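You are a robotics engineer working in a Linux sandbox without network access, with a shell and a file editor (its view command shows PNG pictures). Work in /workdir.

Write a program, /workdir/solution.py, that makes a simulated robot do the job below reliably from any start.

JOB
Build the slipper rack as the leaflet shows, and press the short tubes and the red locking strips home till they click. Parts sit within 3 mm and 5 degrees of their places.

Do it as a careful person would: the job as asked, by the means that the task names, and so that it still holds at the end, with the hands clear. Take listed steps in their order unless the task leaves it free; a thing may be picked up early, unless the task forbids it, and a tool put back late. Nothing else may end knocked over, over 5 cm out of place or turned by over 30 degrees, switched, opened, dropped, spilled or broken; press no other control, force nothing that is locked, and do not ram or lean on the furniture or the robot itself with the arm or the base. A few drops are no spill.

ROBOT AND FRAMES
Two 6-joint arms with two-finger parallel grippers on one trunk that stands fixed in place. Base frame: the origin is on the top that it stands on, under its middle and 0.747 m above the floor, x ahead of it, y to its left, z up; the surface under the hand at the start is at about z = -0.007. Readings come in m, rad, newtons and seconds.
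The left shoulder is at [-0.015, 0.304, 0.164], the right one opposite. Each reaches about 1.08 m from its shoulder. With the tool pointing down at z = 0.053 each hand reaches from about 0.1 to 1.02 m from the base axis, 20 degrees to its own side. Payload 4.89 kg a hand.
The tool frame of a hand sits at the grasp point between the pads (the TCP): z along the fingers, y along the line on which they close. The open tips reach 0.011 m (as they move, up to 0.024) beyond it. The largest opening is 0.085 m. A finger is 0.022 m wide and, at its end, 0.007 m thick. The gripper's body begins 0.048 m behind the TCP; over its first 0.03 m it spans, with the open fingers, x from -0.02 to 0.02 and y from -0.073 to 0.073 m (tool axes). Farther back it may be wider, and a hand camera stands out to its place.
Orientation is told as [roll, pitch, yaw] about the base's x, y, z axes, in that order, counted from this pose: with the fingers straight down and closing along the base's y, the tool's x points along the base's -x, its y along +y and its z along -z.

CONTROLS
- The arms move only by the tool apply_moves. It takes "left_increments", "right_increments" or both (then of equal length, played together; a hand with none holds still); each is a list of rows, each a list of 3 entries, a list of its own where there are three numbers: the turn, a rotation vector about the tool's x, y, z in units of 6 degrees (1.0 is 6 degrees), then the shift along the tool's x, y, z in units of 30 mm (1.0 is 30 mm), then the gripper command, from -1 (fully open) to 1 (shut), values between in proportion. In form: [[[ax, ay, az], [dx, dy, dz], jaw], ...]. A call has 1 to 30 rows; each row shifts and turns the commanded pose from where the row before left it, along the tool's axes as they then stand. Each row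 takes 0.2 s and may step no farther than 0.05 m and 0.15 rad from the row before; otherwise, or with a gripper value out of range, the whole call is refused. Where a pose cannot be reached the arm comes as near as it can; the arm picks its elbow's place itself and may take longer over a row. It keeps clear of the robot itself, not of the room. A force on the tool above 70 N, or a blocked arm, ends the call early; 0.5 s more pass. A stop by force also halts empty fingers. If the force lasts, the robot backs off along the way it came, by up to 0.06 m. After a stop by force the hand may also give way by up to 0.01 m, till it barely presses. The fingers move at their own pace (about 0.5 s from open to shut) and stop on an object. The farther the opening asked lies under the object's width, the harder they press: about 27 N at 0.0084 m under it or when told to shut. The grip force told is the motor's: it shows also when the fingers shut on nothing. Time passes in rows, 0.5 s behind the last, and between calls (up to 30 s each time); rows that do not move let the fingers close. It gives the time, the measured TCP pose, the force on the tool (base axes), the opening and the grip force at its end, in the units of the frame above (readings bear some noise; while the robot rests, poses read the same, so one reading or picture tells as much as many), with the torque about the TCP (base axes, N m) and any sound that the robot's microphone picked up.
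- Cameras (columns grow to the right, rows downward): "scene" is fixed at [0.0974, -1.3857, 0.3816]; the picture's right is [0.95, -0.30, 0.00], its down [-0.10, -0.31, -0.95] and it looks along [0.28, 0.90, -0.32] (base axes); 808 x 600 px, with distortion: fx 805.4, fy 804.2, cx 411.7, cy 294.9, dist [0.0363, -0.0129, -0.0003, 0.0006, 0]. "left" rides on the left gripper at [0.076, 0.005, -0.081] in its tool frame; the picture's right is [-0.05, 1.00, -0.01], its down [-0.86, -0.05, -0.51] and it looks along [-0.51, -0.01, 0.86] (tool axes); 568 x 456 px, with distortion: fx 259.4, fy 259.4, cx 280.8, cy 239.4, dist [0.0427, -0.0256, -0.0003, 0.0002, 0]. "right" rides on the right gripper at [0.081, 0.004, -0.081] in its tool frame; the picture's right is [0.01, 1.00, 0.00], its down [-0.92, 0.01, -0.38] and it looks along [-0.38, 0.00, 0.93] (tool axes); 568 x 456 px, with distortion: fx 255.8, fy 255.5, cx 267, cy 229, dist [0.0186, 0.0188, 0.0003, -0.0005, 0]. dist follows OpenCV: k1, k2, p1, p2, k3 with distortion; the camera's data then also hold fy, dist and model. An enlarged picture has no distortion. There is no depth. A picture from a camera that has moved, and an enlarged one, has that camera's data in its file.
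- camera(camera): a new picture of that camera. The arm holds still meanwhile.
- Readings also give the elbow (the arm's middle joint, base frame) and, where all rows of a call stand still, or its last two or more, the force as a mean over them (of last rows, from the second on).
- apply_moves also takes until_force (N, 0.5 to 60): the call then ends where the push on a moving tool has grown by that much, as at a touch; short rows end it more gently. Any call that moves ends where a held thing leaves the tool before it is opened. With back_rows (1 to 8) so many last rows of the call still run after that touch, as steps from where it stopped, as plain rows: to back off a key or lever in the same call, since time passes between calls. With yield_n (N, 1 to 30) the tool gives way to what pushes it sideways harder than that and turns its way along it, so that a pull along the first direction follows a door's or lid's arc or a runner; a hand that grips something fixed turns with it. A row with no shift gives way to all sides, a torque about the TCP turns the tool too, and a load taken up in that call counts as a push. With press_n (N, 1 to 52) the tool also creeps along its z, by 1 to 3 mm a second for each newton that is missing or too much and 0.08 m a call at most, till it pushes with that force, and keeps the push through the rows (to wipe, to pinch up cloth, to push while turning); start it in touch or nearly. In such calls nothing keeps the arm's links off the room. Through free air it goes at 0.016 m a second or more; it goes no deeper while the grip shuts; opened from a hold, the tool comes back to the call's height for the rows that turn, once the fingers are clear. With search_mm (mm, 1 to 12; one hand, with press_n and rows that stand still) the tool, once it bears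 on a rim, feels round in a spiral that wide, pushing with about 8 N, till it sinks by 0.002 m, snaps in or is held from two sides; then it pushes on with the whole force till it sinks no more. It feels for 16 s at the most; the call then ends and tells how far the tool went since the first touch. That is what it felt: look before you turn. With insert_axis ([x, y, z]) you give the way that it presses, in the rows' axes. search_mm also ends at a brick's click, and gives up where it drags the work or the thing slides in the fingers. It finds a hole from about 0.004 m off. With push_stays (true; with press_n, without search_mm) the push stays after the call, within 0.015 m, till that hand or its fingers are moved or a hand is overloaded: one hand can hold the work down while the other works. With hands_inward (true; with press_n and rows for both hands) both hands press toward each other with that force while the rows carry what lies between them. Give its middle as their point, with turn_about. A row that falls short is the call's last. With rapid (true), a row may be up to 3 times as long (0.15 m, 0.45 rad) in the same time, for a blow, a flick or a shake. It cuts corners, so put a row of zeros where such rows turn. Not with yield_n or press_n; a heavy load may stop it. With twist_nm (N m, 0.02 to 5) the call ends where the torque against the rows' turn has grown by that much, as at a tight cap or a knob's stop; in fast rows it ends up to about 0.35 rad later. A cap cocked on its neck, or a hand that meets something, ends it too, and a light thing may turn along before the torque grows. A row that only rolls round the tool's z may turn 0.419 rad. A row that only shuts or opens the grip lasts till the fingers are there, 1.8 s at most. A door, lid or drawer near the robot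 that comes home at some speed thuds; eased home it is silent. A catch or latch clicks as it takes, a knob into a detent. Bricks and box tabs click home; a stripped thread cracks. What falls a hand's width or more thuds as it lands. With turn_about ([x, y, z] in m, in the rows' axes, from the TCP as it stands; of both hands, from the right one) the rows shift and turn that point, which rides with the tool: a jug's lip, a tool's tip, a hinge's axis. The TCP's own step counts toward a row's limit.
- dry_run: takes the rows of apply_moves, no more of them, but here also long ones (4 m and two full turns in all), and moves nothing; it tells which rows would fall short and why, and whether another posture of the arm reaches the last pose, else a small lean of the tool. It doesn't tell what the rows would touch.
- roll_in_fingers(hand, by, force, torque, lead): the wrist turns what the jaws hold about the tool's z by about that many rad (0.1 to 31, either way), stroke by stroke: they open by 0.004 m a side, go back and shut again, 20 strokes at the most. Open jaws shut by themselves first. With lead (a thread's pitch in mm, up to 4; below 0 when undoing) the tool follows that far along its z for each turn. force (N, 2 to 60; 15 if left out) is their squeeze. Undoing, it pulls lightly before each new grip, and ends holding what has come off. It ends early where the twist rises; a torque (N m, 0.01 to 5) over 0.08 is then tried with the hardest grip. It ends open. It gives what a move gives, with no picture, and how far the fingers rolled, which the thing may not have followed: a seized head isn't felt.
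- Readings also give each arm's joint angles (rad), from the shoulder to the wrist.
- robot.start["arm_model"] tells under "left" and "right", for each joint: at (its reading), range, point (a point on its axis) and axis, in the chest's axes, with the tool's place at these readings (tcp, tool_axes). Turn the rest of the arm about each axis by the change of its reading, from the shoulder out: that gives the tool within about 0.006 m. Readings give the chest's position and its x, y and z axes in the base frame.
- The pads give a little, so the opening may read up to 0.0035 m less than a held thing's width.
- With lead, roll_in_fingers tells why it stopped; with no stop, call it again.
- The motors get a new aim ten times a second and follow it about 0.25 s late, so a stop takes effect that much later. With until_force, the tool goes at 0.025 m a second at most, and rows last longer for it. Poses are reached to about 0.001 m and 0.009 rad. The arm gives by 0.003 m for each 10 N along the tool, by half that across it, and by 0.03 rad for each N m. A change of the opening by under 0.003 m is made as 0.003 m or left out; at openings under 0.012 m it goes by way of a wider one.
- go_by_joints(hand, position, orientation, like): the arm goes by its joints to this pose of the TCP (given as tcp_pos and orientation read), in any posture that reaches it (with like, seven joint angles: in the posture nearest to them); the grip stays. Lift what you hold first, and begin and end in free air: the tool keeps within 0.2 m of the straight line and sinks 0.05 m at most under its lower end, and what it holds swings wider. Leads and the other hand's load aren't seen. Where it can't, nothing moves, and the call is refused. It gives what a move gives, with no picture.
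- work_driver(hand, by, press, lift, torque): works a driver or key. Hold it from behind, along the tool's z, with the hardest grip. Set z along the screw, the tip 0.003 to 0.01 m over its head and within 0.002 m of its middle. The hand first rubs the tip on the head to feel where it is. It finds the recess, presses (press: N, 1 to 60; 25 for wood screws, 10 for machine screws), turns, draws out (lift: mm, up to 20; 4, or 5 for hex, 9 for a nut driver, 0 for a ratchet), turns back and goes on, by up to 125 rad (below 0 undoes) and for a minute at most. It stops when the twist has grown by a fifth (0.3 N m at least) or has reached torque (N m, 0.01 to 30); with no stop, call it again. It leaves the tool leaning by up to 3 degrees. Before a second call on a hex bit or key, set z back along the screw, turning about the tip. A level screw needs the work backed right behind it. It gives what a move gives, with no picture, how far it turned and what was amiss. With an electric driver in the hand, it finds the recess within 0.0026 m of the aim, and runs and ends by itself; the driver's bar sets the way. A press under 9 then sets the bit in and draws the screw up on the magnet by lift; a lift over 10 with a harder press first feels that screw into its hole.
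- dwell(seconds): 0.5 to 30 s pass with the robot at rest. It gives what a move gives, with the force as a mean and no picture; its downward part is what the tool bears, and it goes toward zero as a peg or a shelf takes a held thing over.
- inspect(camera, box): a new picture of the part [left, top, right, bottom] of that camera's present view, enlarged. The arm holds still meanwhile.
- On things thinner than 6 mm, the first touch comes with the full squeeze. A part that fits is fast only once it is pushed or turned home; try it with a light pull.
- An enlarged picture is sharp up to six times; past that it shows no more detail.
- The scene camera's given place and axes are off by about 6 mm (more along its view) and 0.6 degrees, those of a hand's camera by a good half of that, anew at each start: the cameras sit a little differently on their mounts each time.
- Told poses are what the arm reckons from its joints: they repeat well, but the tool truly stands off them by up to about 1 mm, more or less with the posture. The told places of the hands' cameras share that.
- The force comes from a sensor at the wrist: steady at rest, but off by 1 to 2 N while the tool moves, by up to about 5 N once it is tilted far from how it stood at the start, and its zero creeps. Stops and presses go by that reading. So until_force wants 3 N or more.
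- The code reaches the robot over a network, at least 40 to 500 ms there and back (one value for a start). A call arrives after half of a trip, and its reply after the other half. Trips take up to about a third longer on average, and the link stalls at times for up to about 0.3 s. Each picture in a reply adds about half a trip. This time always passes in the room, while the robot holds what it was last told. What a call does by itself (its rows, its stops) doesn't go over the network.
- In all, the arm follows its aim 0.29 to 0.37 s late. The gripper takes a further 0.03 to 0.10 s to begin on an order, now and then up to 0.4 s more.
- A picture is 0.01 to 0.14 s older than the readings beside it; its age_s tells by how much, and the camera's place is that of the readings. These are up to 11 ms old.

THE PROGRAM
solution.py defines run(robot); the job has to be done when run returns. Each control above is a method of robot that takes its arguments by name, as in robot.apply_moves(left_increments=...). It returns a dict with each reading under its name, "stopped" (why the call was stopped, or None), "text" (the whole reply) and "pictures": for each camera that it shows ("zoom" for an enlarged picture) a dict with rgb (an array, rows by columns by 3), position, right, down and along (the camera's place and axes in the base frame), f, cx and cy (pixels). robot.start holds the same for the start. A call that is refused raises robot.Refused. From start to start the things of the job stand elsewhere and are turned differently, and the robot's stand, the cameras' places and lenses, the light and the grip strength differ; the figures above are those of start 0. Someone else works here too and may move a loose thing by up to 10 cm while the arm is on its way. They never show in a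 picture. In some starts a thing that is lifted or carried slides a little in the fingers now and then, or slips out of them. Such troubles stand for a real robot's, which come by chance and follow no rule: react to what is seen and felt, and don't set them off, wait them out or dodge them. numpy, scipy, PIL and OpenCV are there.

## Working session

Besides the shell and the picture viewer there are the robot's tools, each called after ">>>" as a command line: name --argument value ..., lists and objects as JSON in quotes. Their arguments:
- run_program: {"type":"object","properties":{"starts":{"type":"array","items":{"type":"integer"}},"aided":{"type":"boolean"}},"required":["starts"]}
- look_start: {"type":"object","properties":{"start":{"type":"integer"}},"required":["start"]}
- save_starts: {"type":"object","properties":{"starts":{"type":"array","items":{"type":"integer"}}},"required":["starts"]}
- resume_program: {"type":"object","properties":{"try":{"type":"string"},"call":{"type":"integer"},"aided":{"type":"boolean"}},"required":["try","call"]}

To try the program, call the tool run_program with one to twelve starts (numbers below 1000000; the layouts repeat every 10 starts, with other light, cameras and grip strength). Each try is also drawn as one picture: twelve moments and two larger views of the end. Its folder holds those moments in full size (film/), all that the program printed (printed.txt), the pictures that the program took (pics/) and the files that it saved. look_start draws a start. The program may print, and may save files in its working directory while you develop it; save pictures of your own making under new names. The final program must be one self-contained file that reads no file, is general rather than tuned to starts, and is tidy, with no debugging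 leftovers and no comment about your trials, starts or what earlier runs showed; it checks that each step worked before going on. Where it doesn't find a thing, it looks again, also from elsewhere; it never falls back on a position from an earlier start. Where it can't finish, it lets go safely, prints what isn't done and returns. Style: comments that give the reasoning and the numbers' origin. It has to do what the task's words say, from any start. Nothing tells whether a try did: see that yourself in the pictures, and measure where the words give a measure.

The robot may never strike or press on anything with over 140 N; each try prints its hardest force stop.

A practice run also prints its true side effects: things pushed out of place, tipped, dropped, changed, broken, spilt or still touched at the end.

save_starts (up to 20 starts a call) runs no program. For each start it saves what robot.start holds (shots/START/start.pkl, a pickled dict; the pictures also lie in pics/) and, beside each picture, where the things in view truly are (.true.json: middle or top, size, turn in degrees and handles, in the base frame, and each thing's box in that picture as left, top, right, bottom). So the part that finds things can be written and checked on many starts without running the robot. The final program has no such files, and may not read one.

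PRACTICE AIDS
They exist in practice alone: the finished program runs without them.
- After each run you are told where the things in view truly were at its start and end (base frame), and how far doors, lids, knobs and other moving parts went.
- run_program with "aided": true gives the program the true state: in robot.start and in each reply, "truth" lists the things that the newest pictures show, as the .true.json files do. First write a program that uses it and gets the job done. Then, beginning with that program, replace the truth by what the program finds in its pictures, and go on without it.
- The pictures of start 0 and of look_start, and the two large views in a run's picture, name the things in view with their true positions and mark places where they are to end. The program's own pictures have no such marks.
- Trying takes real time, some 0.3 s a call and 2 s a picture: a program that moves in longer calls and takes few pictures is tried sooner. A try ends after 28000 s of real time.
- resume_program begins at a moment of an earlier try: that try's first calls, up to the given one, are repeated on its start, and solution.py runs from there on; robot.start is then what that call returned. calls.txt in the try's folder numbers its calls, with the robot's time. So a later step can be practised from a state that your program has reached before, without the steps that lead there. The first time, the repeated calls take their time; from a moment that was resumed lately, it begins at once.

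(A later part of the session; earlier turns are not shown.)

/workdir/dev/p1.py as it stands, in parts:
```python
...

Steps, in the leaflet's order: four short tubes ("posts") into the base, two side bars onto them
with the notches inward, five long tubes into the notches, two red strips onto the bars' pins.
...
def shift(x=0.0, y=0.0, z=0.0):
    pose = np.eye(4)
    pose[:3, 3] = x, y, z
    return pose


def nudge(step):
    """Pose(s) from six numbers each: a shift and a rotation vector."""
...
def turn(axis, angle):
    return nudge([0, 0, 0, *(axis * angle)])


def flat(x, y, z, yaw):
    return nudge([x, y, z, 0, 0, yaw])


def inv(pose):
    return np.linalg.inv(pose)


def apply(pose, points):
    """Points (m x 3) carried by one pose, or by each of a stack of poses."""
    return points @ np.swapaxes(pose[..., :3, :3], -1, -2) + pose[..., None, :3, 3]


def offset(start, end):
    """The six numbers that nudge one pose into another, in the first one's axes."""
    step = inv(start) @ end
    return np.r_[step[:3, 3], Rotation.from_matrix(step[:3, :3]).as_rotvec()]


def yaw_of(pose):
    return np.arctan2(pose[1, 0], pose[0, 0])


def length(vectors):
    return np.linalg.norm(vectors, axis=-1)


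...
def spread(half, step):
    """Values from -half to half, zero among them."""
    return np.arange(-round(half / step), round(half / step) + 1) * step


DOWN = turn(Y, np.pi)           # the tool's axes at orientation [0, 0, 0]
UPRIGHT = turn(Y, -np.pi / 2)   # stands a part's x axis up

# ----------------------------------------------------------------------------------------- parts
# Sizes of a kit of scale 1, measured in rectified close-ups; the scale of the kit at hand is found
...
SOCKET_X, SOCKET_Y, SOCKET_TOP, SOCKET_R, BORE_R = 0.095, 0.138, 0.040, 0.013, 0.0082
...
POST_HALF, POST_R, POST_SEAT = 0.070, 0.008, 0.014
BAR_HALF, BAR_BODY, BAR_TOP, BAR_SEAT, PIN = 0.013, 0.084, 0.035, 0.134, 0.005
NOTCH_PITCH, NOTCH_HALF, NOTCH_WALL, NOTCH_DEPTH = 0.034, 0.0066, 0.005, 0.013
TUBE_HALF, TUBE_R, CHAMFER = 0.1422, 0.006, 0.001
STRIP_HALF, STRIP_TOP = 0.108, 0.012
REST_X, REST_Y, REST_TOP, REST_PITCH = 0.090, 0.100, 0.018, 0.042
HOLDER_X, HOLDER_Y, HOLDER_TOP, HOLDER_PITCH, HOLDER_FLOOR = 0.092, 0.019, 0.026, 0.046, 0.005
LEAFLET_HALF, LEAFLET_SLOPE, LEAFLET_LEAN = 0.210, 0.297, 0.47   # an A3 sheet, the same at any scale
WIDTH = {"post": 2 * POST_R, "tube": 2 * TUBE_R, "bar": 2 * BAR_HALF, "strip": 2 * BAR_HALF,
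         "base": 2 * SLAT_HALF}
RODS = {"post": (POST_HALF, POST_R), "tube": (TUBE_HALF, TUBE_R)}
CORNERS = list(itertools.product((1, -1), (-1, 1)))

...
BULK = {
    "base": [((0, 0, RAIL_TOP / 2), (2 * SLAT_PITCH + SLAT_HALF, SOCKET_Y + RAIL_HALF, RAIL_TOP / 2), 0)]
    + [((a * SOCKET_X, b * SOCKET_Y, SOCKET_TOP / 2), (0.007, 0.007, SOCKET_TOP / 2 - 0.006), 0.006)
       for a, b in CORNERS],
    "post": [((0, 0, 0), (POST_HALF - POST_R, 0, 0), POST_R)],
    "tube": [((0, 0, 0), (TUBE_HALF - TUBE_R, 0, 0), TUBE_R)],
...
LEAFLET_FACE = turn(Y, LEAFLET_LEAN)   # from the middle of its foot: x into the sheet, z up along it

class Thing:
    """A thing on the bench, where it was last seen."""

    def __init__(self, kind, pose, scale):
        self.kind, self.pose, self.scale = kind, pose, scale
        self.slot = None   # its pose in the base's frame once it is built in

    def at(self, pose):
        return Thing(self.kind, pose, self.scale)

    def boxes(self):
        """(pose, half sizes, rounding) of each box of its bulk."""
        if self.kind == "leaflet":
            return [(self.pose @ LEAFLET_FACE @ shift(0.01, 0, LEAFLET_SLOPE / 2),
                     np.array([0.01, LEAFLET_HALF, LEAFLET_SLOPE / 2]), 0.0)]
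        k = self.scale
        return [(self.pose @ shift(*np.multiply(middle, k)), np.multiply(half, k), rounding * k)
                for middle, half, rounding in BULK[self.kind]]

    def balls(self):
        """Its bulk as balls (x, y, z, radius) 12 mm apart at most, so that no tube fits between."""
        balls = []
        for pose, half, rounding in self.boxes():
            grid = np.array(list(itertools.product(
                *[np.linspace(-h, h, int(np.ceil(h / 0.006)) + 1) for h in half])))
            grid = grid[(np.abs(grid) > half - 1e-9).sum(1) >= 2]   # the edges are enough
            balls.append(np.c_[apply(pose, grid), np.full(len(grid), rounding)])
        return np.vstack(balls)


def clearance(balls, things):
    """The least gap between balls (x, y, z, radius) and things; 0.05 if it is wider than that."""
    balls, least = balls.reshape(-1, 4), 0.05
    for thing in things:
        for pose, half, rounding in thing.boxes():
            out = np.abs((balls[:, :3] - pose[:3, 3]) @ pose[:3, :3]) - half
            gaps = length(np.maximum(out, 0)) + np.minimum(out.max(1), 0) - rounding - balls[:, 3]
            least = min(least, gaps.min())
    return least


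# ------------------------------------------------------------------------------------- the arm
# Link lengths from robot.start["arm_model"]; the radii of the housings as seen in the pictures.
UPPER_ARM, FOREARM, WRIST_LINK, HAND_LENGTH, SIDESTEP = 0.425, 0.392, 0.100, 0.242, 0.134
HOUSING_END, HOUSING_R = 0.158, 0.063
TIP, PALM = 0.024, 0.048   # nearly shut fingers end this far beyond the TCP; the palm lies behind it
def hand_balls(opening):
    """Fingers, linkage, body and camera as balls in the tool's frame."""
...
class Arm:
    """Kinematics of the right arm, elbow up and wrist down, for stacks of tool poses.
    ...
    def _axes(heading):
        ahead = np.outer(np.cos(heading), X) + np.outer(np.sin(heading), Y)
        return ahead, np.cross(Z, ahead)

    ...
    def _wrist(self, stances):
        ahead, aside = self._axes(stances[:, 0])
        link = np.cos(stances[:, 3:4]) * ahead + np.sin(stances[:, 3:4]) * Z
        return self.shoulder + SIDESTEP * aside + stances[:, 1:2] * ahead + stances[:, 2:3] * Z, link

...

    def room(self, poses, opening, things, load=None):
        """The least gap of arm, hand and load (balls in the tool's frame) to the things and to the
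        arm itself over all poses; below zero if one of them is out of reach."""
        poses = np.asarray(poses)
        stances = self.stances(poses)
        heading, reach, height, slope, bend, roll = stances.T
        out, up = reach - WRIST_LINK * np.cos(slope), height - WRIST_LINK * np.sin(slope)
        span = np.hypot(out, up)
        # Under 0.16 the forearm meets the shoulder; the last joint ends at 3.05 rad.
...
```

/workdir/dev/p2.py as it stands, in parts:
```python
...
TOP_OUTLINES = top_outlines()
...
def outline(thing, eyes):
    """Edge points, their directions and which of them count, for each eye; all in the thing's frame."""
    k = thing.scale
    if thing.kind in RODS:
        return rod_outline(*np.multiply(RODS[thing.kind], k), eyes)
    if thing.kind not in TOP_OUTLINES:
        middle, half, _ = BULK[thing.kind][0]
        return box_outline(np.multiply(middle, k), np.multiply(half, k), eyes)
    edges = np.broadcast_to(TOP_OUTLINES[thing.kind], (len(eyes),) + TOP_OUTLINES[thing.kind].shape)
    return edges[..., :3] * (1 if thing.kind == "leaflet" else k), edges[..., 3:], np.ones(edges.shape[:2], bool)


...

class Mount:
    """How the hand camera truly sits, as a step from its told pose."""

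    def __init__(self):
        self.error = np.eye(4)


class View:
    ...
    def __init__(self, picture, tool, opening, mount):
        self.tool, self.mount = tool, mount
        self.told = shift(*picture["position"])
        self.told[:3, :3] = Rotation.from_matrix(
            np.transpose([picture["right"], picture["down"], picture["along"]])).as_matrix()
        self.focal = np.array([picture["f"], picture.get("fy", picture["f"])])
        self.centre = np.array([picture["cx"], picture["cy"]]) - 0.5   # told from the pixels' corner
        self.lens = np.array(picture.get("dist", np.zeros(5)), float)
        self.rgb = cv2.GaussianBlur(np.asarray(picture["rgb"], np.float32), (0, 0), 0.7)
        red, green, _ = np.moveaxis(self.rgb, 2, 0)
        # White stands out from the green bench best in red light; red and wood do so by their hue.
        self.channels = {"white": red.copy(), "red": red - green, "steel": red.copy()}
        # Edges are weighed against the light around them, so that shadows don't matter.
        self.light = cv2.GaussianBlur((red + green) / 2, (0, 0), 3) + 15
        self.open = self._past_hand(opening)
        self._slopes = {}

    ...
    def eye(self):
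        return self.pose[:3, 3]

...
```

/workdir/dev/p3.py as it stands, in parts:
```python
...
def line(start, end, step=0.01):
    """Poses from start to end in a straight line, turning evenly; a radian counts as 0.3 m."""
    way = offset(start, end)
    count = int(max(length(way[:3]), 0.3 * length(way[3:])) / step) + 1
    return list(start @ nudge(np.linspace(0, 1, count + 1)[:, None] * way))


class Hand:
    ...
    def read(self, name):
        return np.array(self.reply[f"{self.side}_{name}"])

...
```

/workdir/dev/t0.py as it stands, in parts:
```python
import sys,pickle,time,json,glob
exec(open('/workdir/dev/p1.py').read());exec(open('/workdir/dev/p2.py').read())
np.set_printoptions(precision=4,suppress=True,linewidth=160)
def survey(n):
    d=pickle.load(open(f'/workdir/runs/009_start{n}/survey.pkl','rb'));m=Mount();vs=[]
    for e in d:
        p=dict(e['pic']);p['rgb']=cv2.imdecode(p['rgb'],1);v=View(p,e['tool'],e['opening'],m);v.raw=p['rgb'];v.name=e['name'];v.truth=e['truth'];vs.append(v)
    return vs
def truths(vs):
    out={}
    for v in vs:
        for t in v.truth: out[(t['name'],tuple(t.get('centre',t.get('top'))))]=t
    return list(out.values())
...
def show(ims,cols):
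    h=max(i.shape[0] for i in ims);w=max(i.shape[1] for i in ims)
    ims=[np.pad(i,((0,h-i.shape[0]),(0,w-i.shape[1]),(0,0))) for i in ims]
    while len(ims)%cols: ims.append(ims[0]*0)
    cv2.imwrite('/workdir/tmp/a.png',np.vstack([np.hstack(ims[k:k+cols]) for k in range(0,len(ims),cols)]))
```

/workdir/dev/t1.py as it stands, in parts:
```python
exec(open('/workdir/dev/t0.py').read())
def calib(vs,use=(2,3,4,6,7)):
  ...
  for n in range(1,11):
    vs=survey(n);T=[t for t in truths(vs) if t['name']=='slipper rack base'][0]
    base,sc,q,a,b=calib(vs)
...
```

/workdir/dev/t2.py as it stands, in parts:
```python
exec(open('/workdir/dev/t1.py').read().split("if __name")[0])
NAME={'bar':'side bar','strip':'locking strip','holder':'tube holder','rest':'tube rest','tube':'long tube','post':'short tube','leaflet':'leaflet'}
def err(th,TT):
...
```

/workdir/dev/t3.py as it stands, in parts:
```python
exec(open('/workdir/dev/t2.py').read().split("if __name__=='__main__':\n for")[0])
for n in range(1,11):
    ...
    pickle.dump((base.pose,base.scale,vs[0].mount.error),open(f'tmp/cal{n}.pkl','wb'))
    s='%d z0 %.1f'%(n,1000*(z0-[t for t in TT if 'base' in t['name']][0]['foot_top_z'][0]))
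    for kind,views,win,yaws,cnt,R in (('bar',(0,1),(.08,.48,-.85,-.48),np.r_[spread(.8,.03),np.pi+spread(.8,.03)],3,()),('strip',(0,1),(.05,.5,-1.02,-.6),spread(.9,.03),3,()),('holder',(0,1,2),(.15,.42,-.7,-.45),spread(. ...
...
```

View /workdir/tmp/a.png

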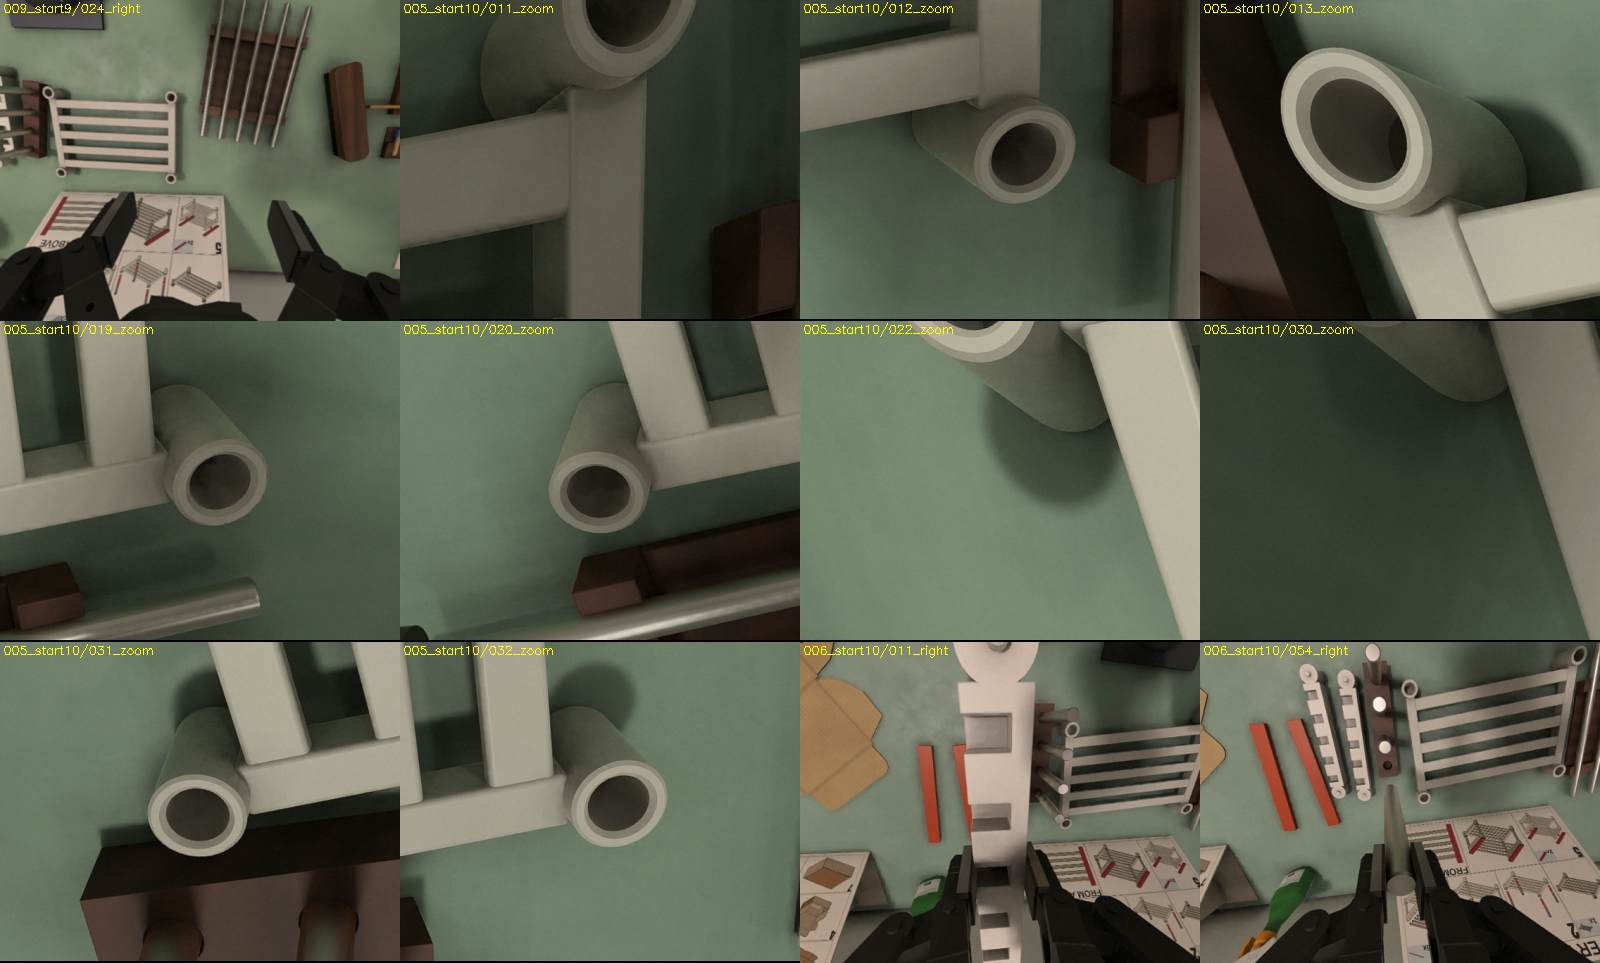

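```bash
cd /workdir && python3 - <<'E'
s=open('dev/p1.py').read()
a=s.index('class Thing:');b=s.index('# ------------------------------------------------------------------------------------- the arm')
s=s[:a]+'''class Thing:
    """A thing on the bench, where it was last seen."""

    def __init__(self, kind, pose, scale, on=None):
        self.kind, self.pose, self.scale = kind, pose, scale
        self.on = on   # the thing that it stands in and moves with

    def at(self, pose):
        return Thing(self.kind, pose, self.scale)

    def boxes(self):
        """(pose, half sizes, rounding) of each box of its bulk."""
        if self.kind == "leaflet":
            return [(self.pose @ LEAFLET_FACE @ shift(0.05, 0, LEAFLET_SLOPE / 2),
                     np.array([0.05, LEAFLET_HALF, LEAFLET_SLOPE / 2]), 0.0)]
        k = self.scale
        return [(self.pose @ shift(*np.multiply(middle, k)), np.multiply(half, k), rounding * k)
                for middle, half, rounding in BULK[self.kind]]

    def balls(self):
        """Its bulk as balls (x, y, z, radius) 12 mm apart at most, so that no tube fits between."""
        balls = []
        for pose, half, rounding in self.boxes():
            grid = np.array(list(itertools.product(
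                *[np.linspace(-h, h, int(np.ceil(h / 0.006)) + 1) for h in half])))
            grid = grid[(np.abs(grid) > half - 1e-9).sum(1) >= 2]   # the edges are enough
            balls.append(np.c_[apply(pose, grid), np.full(len(grid), rounding)])
        return np.vstack(balls)


def gaps(middles, radii, things):
    """The gap between each ball and the nearest of the things, 0.1 at most."""
    least = np.full(middles.shape[:-1], 0.1)
    for thing in things:
        for pose, half, rounding in thing.boxes():
            out = np.abs((middles - pose[:3, 3]) @ pose[:3, :3]) - half
            least = np.minimum(least, length(np.maximum(out, 0)) + np.minimum(out.max(-1), 0) - rounding - radii)
    return least


def rack_parts(base):
    """The parts in their places on the base, in building order. Far ones come before near ones,
    which would be in the shoulder housing's way."""
    k, top = base.scale, BAR_SEAT + BAR_TOP

    def part(kind, x, y, z, attitude=np.eye(4)):
        return Thing(kind, base.pose @ shift(x * k, y * k, z * k) @ attitude, k, base)

    return ([part("post", a * SOCKET_X, b * SOCKET_Y, POST_SEAT + POST_HALF, UPRIGHT) for a, b in CORNERS]
            + [part("bar", 0, SOCKET_Y, BAR_SEAT), part("bar", 0, -SOCKET_Y, BAR_SEAT, HALF_TURN)]
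            + [part("tube", i * NOTCH_PITCH, 0, top - NOTCH_DEPTH + TUBE_R, turn(Z, np.pi / 2))
               for i in range(2, -3, -1)]
            + [part("strip", 0, b * SOCKET_Y, top) for b in (1, -1)])


'''+s[b:]
s=s.replace("CORNERS = list(itertools.product((1, -1), (-1, 1)))","CORNERS = list(itertools.product((1, -1), repeat=2))")
s=s.replace("UPRIGHT = turn(Y, -np.pi / 2)   # stands a part's x axis up\n","UPRIGHT = turn(Y, -np.pi / 2)   # stands a part's x axis up\nHALF_TURN = turn(Z, np.pi)\n")
s=s.replace('''def yaw_of(''','''def raised(pose, height):
    return shift(z=height) @ pose


def yaw_of(''')
a=s.index("    def room(self")
s=s[:a]+'''    def room(self, poses, opening, things, floor, load=np.zeros((0, 4))):
        """The least gap of arm, hand and load (balls in the tool's frame) to the things, the bench
        and the arm itself over all poses; below zero if a pose is out of reach. Gaps of fingers and
        load count fourfold, as their places are known that much better."""
        poses = np.asarray(poses)
        stances = self.stances(poses)
        heading, reach, height, slope, bend, roll = stances.T
        out, up = reach - WRIST_LINK * np.cos(slope), height - WRIST_LINK * np.sin(slope)
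        span = np.hypot(out, up)
        # Under 0.16 the forearm meets the shoulder; the last joint ends at 3.05 rad.
        if (reach.min() < 0.06 or span.min() < 0.162 or span.max() > 0.79 or np.abs(roll).max() > 2.98
                or np.abs(bend - np.pi / 2).max() > 1.25):
            return -1.0
        lean = np.arctan2(out, up) - np.arccos((UPPER_ARM ** 2 + span ** 2 - FOREARM ** 2) / (2 * UPPER_ARM * span))
        if lean.min() < -1.45:
            return -1.0
        ahead, aside = self._axes(heading)
        wrist, link = self._wrist(stances)
        root = self.shoulder + SIDESTEP * aside
        upper = UPPER_ARM * (np.sin(lean)[:, None] * ahead + np.cos(lean)[:, None] * Z)
        knee = wrist - WRIST_LINK * link
        trunk = [(self.shoulder + 0 * aside, self.shoulder + HOUSING_END * aside, HOUSING_R),
                 (root, root + upper, 0.055),
                 (self.shoulder + 0 * aside, self.shoulder * [1, 1, 0] + 0 * aside, 0.07)]
        starts, ends, radii = map(np.array, zip(
            trunk[1], (wrist, knee, 0.048), (knee, knee - SIDESTEP * aside, 0.048),
            (knee - SIDESTEP * aside, self.shoulder + upper, 0.045)))
        limbs = np.linspace(starts, ends, 7)
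        # The housing has to swing here from the left, where it is out of everything's way.
        housing = self.shoulder + HOUSING_END * self._axes(np.linspace(0, heading.min(), 24))[1]
        least = min(gaps(limbs, radii[:, None], things).min(), gaps(housing, HOUSING_R, things).min(),
                    (limbs[..., 2] - radii[:, None]).min() - floor)
        balls = np.vstack([hand_balls(opening), load])
        middles, radii = apply(poses, balls[:, :3]), balls[:, 3]
        bulky = radii >= 0.02
        free = np.minimum(gaps(middles, radii, things), middles[..., 2] - radii - floor + 0.003 * ~bulky)
        least = min(least, (free * np.where(bulky, 1, 4)).min())
        for a, b, radius in trunk:
            rel, axis = middles - a[:, None], (b - a)[:, None]
            along = np.clip((rel * axis).sum(2) / (axis * axis).sum(2), 0, 1)
            # The controller keeps the hand 12 mm from the arm, as dry_run shows.
            least = min(least, (length(rel - along[..., None] * axis) - radius - radii - 0.012 * bulky).min())
        return least
'''
open('dev/p1.py','w').write(s)

s=open('dev/p2.py').read()
s=s.replace('''    edges = np.broadcast_to(TOP_OUTLINES[thing.kind], (len(eyes),) + TOP_OUTLINES[thing.kind].shape)
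''','''    edges = np.tile(TOP_OUTLINES[thing.kind], (len(eyes), 1, 1))
    if thing.kind == "rest":   # its sides are as brown as its top: where one shows, its foot is the edge
        edges[..., 2] *= ((eyes[:, None] - edges[..., :3]) * np.cross(Z, edges[..., 3:])).sum(2) > 0
''')
s=s.replace('''        self.tool, self.mount = tool, mount
        self.told = shift(*picture["position"])
        self.told[:3, :3] = Rotation.from_matrix(
            np.transpose([picture["right"], picture["down"], picture["along"]])).as_matrix()
''','''        self.tool, self.mount, self.told = tool, mount, told_pose(picture)
''')
s=s.replace('''class Mount:''','''def told_pose(picture):
    pose = shift(*picture["position"])
    pose[:3, :3] = Rotation.from_matrix(np.transpose([picture["right"], picture["down"], picture["along"]])).as_matrix()
    return pose


class Mount:''')
open('dev/p2.py','w').write(s)
E
cat > dev/p3b.py <<'E'


# -------------------------------------------------------------------------------------- planning

COMFORT = 0.02        # more room than this is of no further use
LEAFLET_PUSH = 0.04   # things may end 5 cm from their places
ENGAGEMENT = {"post": SOCKET_TOP - POST_SEAT, "bar": POST_SEAT + 2 * POST_HALF - BAR_SEAT,
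              "tube": NOTCH_DEPTH, "strip": PIN}   # how far each part goes into its place


def choose_site(base, leaflet, things, shoulder):
    """Where to build, and how far the leaflet has to give way for it.

    The shoulder housing should pass the near posts and, if it can be had, the nearest long tube;
    the hand needs room beside the rack over each loose part; and little should be moved."""
    k, (x, y, z) = base.scale, base.pose[:3, 3]
    moves = np.array(list(itertools.product(np.arange(-0.02, 0.15, 0.005), spread(0.12, 0.005), [0], [0], [0],
                                            spread(0.32, 0.04))))
    poses = nudge(moves + [x, y, z, 0, 0, yaw_of(base.pose)])
    corners = np.array([(a * SOCKET_X, b * SOCKET_Y, 0) for a, b in CORNERS]) * k
    sweep = HOUSING_END + HOUSING_R
    past_posts = length((apply(poses, corners) - shoulder)[..., :2]).min(1) - BAR_HALF * k - sweep
    past_tubes = -apply(inv(poses), shoulder[None])[:, 0, 0] - (2 * NOTCH_PITCH + TUBE_R) * k - sweep
    parts = apply(inv(poses), np.array([thing.pose[:3, 3] for thing in things if thing.kind in ENGAGEMENT]))
    beside = length(np.maximum(np.abs(parts[..., :2]) - corners[0, :2], 0)).min(1)
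    worth = (8 * np.minimum(past_posts, 0.008) + 2 * np.minimum(past_posts, COMFORT) + 2 * np.minimum(past_tubes, 0.012)
             + 3 * np.minimum(beside, 0.05) + np.minimum(beside, 0.07)
             - 0.1 * length(moves[:, :2]) - 0.02 * np.abs(moves[:, 5]))
    rim = base.at(np.eye(4)).balls()
    rim = rim[rim[:, 2] < 0.007] + [0, 0, 0.004, 0]
    options = [(value - 0.3 * push, push, pose) for push in (0, LEAFLET_PUSH / 2, LEAFLET_PUSH)
               for free in [gaps(apply(poses, corners + 0.008 * Z), SOCKET_R * k,
                                 things + [leaflet.at(leaflet.pose @ shift(push))]).min(1) > 0.005]
               for value, pose in zip(worth[free], poses[free])]
    for _, push, pose in sorted(options, key=lambda option: -option[0]):
        way = np.array(line(base.pose, pose, 0.02)[1:])
        if gaps(apply(way, rim[:, :3]), rim[:, 3], things + [leaflet.at(leaflet.pose @ shift(push))]).min() > 0.003:
            return pose, push
    return base.pose, 0


def alike(kind):
    """The turns that leave a part as it was."""
    if kind == "post":
        return [flip @ turn(X, angle) for flip in (np.eye(4), HALF_TURN) for angle in np.arange(16) * np.pi / 8]
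    if kind == "tube":
        return [flip @ turn(X, angle) for flip in (np.eye(4), HALF_TURN) for angle in spread(0.3, 0.15)]
    return [np.eye(4)] if kind == "bar" else [np.eye(4), HALF_TURN]


def holds(part, floor):
    """The ways to hold a part as it lies: (cost, the tool's pose in the part's frame)."""
    k, height = part.scale, part.pose[2, 3] - floor

    def over(along, tips, tilt):
        """From above, with the lowest corner of the finger tips at a height in the part's frame."""
        return shift(along, 0, tips + TIP * np.cos(tilt) + 0.011 * abs(np.sin(tilt))) @ DOWN @ turn(Y, tilt)

    tilts = spread(0.45, 0.15)
    if part.kind == "post" and abs(part.pose[2, 0]) > 0.7:
        # With the palm just over its top it can be pressed home in the same hold.
        return [(cost + 0.2 * bool(tilt), shift(POST_HALF * k - depth) @ UPRIGHT @ turn(Y, tilt))
                for cost, depth in ((0, PALM - 0.005), (0.4, 0.01)) for tilt in tilts]
    if part.kind == "post":   # lying: half of the quarter turn is made at each end of the way
        return [(0, over(POST_HALF * k - 0.008, 0.0015 - height, -tilt)) for tilt in (0.65, 0.8, 0.95)]
    if part.kind == "bar":
        return [(6 * abs(along), flip @ over(along, 0.008, tilt))
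                for flip in (np.eye(4), HALF_TURN) for along in (-0.051 * k, -0.017 * k, 0.017 * k) for tilt in tilts]
    # Tubes and strips show how they sit in the fingers only by an end, so that goes under the camera.
    half, tips = (TUBE_HALF, max(0.0015 - height, -0.009)) if part.kind == "tube" else (STRIP_HALF, 0.0015)
    return [(cost, over(end - half * k, tips, tilt))
            for tilt in tilts for cost, end in ((0, 0.078 - 0.08 * max(tilt, 0)), (0.4, 0.04))]


def approach_width(part):
    """The opening to come at a part with: 5 mm to spare on each side."""
    return WIDTH[part.kind] * part.scale + 0.01


def grasps(arm, part, goal, things, floor):
    """The ways to take a part to a goal pose, easiest first: (cost, hold, start, end). The last two
    are the part's pose and the goal, turned so that the hold fits them."""

    def cost(pose, hold, load):
        tool = pose @ hold
        tilt = np.arccos(np.clip(-tool[2, 2], -1, 1))
        if tilt > 1.0:
            return np.inf
        column = [raised(tool, height) for height in (0, 0.02, 0.045, 0.07, 0.1, 0.13, 0.16, 0.2, 0.25)]
        room = arm.room(column, approach_width(part), things, floor)
        if room > 0:
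            room = min(room, arm.room(column[2:], approach_width(part), things, floor, load))
        return tilt + 2 * (1 - min(room / COMFORT, 1)) ** 3 if room > 0 else np.inf

    ways = []
    for hold_cost, hold in holds(part, floor):
        load = part.at(inv(hold)).balls()
        ends = [sorted(((cost(pose @ same, hold, load), pose @ same) for same in alike(part.kind)),
                       key=lambda end: end[0])[:3] for pose in (part.pose, goal)]
        ways += [(hold_cost + first + second, hold, start, end)
                 for (first, start), (second, end) in itertools.product(*ends) if first + second < np.inf]
    return sorted(ways, key=lambda way: way[0])
E
cat > dev/t4.py <<'E'
exec(open('/workdir/dev/t0.py').read());exec(open('/workdir/dev/p3.py').read());exec(open('/workdir/dev/p3b.py').read())
import os
arm=Arm(pickle.load(open('shots/0/start.pkl','rb')))
def layout(n):
    f=f'tmp/lay{n}.pkl'
    if not os.path.exists(f): pickle.dump(truths(survey(n)),open(f,'wb'))
    TT=pickle.load(open(f,'rb'));g=lambda name:[t for t in TT if t['name']==name]
    b=g('slipper rack base')[0];k=b['size'][0]/.302;z=b['foot_top_z'][0]
    P=lambda t:flat(*t['centre'][:2],z,np.radians((t['yaw']+180)%180-90))
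    return make(k,P(b),P(g('leaflet')[0] if len(g('leaflet'))==1 else min(g('leaflet'),key=lambda t:abs(t['centre'][1]+.4)))@shift(-.0965),P(g('tube rest')[0]),P(g('tube holder')[0]),[P(t) for t in g('side bar')],[P(t) for t in g('locking strip')])
def make(k,b,l,r,h,bars,strips):
    T=[Thing('base',b,k),Thing('leaflet',l,k),Thing('rest',r,k),Thing('holder',h,k)]
    T+=[Thing('post',h@shift((i-1.5)*HOLDER_PITCH*k,0,(HOLDER_FLOOR+POST_HALF)*k)@UPRIGHT,k,T[3]) for i in range(4)]
    T+=[Thing('tube',r@shift(0,i*REST_PITCH*k,REST_TOP*k),k,T[2]) for i in range(-2,3)]
    return T+[Thing('bar',p,k) for p in bars]+[Thing('strip',p,k) for p in strips]
def plot(T,extra=(),label=''):
    im=np.full((330,500,3),255,np.uint8);px=lambda p:np.int32(np.c_[(p[:,1]+1.0)*420,(p[:,0]+.05)*420])
    for ts,c in ((T,(0,0,0)),(extra,(0,0,255))):
      for t in ts:
        if t.kind=='leaflet': cv2.polylines(im,[px(apply(t.pose,np.array([[0,-.21,0],[0,.21,0]])))],False,c);continue
        for q,r in zip(px(t.balls()),t.balls()[:,3]): cv2.circle(im,tuple(map(int,q)),int(r*420),c,-1)
    cv2.circle(im,tuple(map(int,px(arm.shoulder[None])[0])),int(.221*420),(255,0,0));cv2.putText(im,label,(5,15),0,.5,(0,0,0));return im
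def simulate(T,label):
    base,leaflet=T[:2];z=base.pose[2,3];t0=time.time();T0=[t.at(t.pose) for t in T]
    site,push=choose_site(base,leaflet,T[2:],arm.shoulder);k=base.scale
    d=offset(base.pose,site);base.pose=site;leaflet.pose=leaflet.pose@shift(push)
    R=rack_parts(base);im=plot(T0,R+[leaflet],label)
    s='%s push %.2f site %s yaw %.2f posts %s tube %.3f %.1fs |'%(label,push,site[:2,3].round(3),yaw_of(site),np.array([length((p.pose[:3,3]-arm.shoulder)[:2])-.221-.013*k for p in R[2:4]]).round(3),-apply(inv(site),arm.shoulder[None])[0,0]-.074*k-.221,time.time()-t0)
    for slot in R:
        loose=[t for t in T if t.kind==slot.kind and t.on is not base]
        for part in loose:
            ways=grasps(arm,part,slot.pose,[t for t in T if t is not part],z)
            if ways: break
        s+=' %s%s'%(slot.kind[0],'%.1f'%ways[0][0] if ways else 'XXX');part.pose=slot.pose;part.on=base
    print(s,'%.0fs'%(time.time()-t0),flush=True);return im
if __name__=='__main__':
    show([simulate(layout(n),str(n)) for n in range(1,11)],4)
E
python3 dev/t4.py
```

```text
1 push 0.02 site [ 0.412 -0.309] yaw -0.02 posts [0.128 0.021] tube 0.054 0.5s | p0.4 p0.0 p0.0 p0.0 b0.3 b0.1 t0.8 t0.7 t0.7 t0.7 t0.7 s0.2 s0.2 14s
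2 push 0.04 site [ 0.352 -0.448] yaw -0.10 posts [0.008 0.007] tube -0.002 0.5s | p0.0 p0.0 p0.0 p0.0 b0.1 b1.0 t0.7 t0.7 t0.7 t0.7 t0.7 s2.1 s1.6 14s
3 push 0.04 site [ 0.371 -0.386] yaw 0.07 posts [0.03  0.019] tube 0.020 0.5s | p0.1 p0.0 p0.0 p0.0 b0.1 b0.1 t1.0 t0.7 t0.7 t0.7 t0.7 s0.3 s0.3 14s
4 push 0.04 site [ 0.373 -0.425] yaw 0.01 posts [0.021 0.029] tube 0.021 0.5s | p0.0 p0.0 p0.0 p0.0 b0.1 b0.1 t1.2 t0.7 t0.7 t0.7 t0.7 s0.3 s0.3 14s
5 push 0.04 site [ 0.366 -0.439] yaw -0.07 posts [0.021 0.019] tube 0.016 0.5s | p0.0 p0.0 p0.0 p0.0 b0.1 b0.1 t1.0 t0.6 t0.6 t0.6 t0.6 s0.2 s0.3 13s
6 push 0.04 site [ 0.417 -0.347] yaw -0.10 posts [0.119 0.023] tube 0.055 0.5s | p0.2 p0.0 p0.0 p0.0 b0.1 b0.1 t0.7 t0.7 t0.7 t0.7 t0.7 s0.3 s0.3 14s
7 push 0.00 site [ 0.358 -0.346] yaw 0.24 posts [0.02  0.021] tube 0.018 0.5s | p0.0 p0.0 p0.0 p0.0 b0.1 b0.1 t0.4 t0.4 t0.4 t0.4 t0.4 s0.2 s0.2 15s
8 push 0.04 site [ 0.377 -0.426] yaw -0.17 posts [0.053 0.001] tube 0.016 0.5s | p0.3 p0.0 p0.0 p0.0 b0.1 b0.1 t0.5 t0.5 t0.5 t0.5 t0.5 s0.0 s0.0 14s
9 push 0.00 site [ 0.403 -0.288] yaw 0.00 posts [0.131 0.021] tube 0.053 0.5s | p0.0 p0.0 p0.0 p0.0 b0.1 b0.1 t0.6 t0.6 t0.6 t0.6 t0.6 s0.2 s0.2 15s
10 push 0.00 site [ 0.385 -0.392] yaw 0.12 posts [0.028 0.039] tube 0.025 0.5s | p0.0 p0.0 p0.0 p0.0 b0.1 b0.1 t0.8 t0.4 t0.4 t0.4 t0.4 s0.1 s0.1 14s
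```

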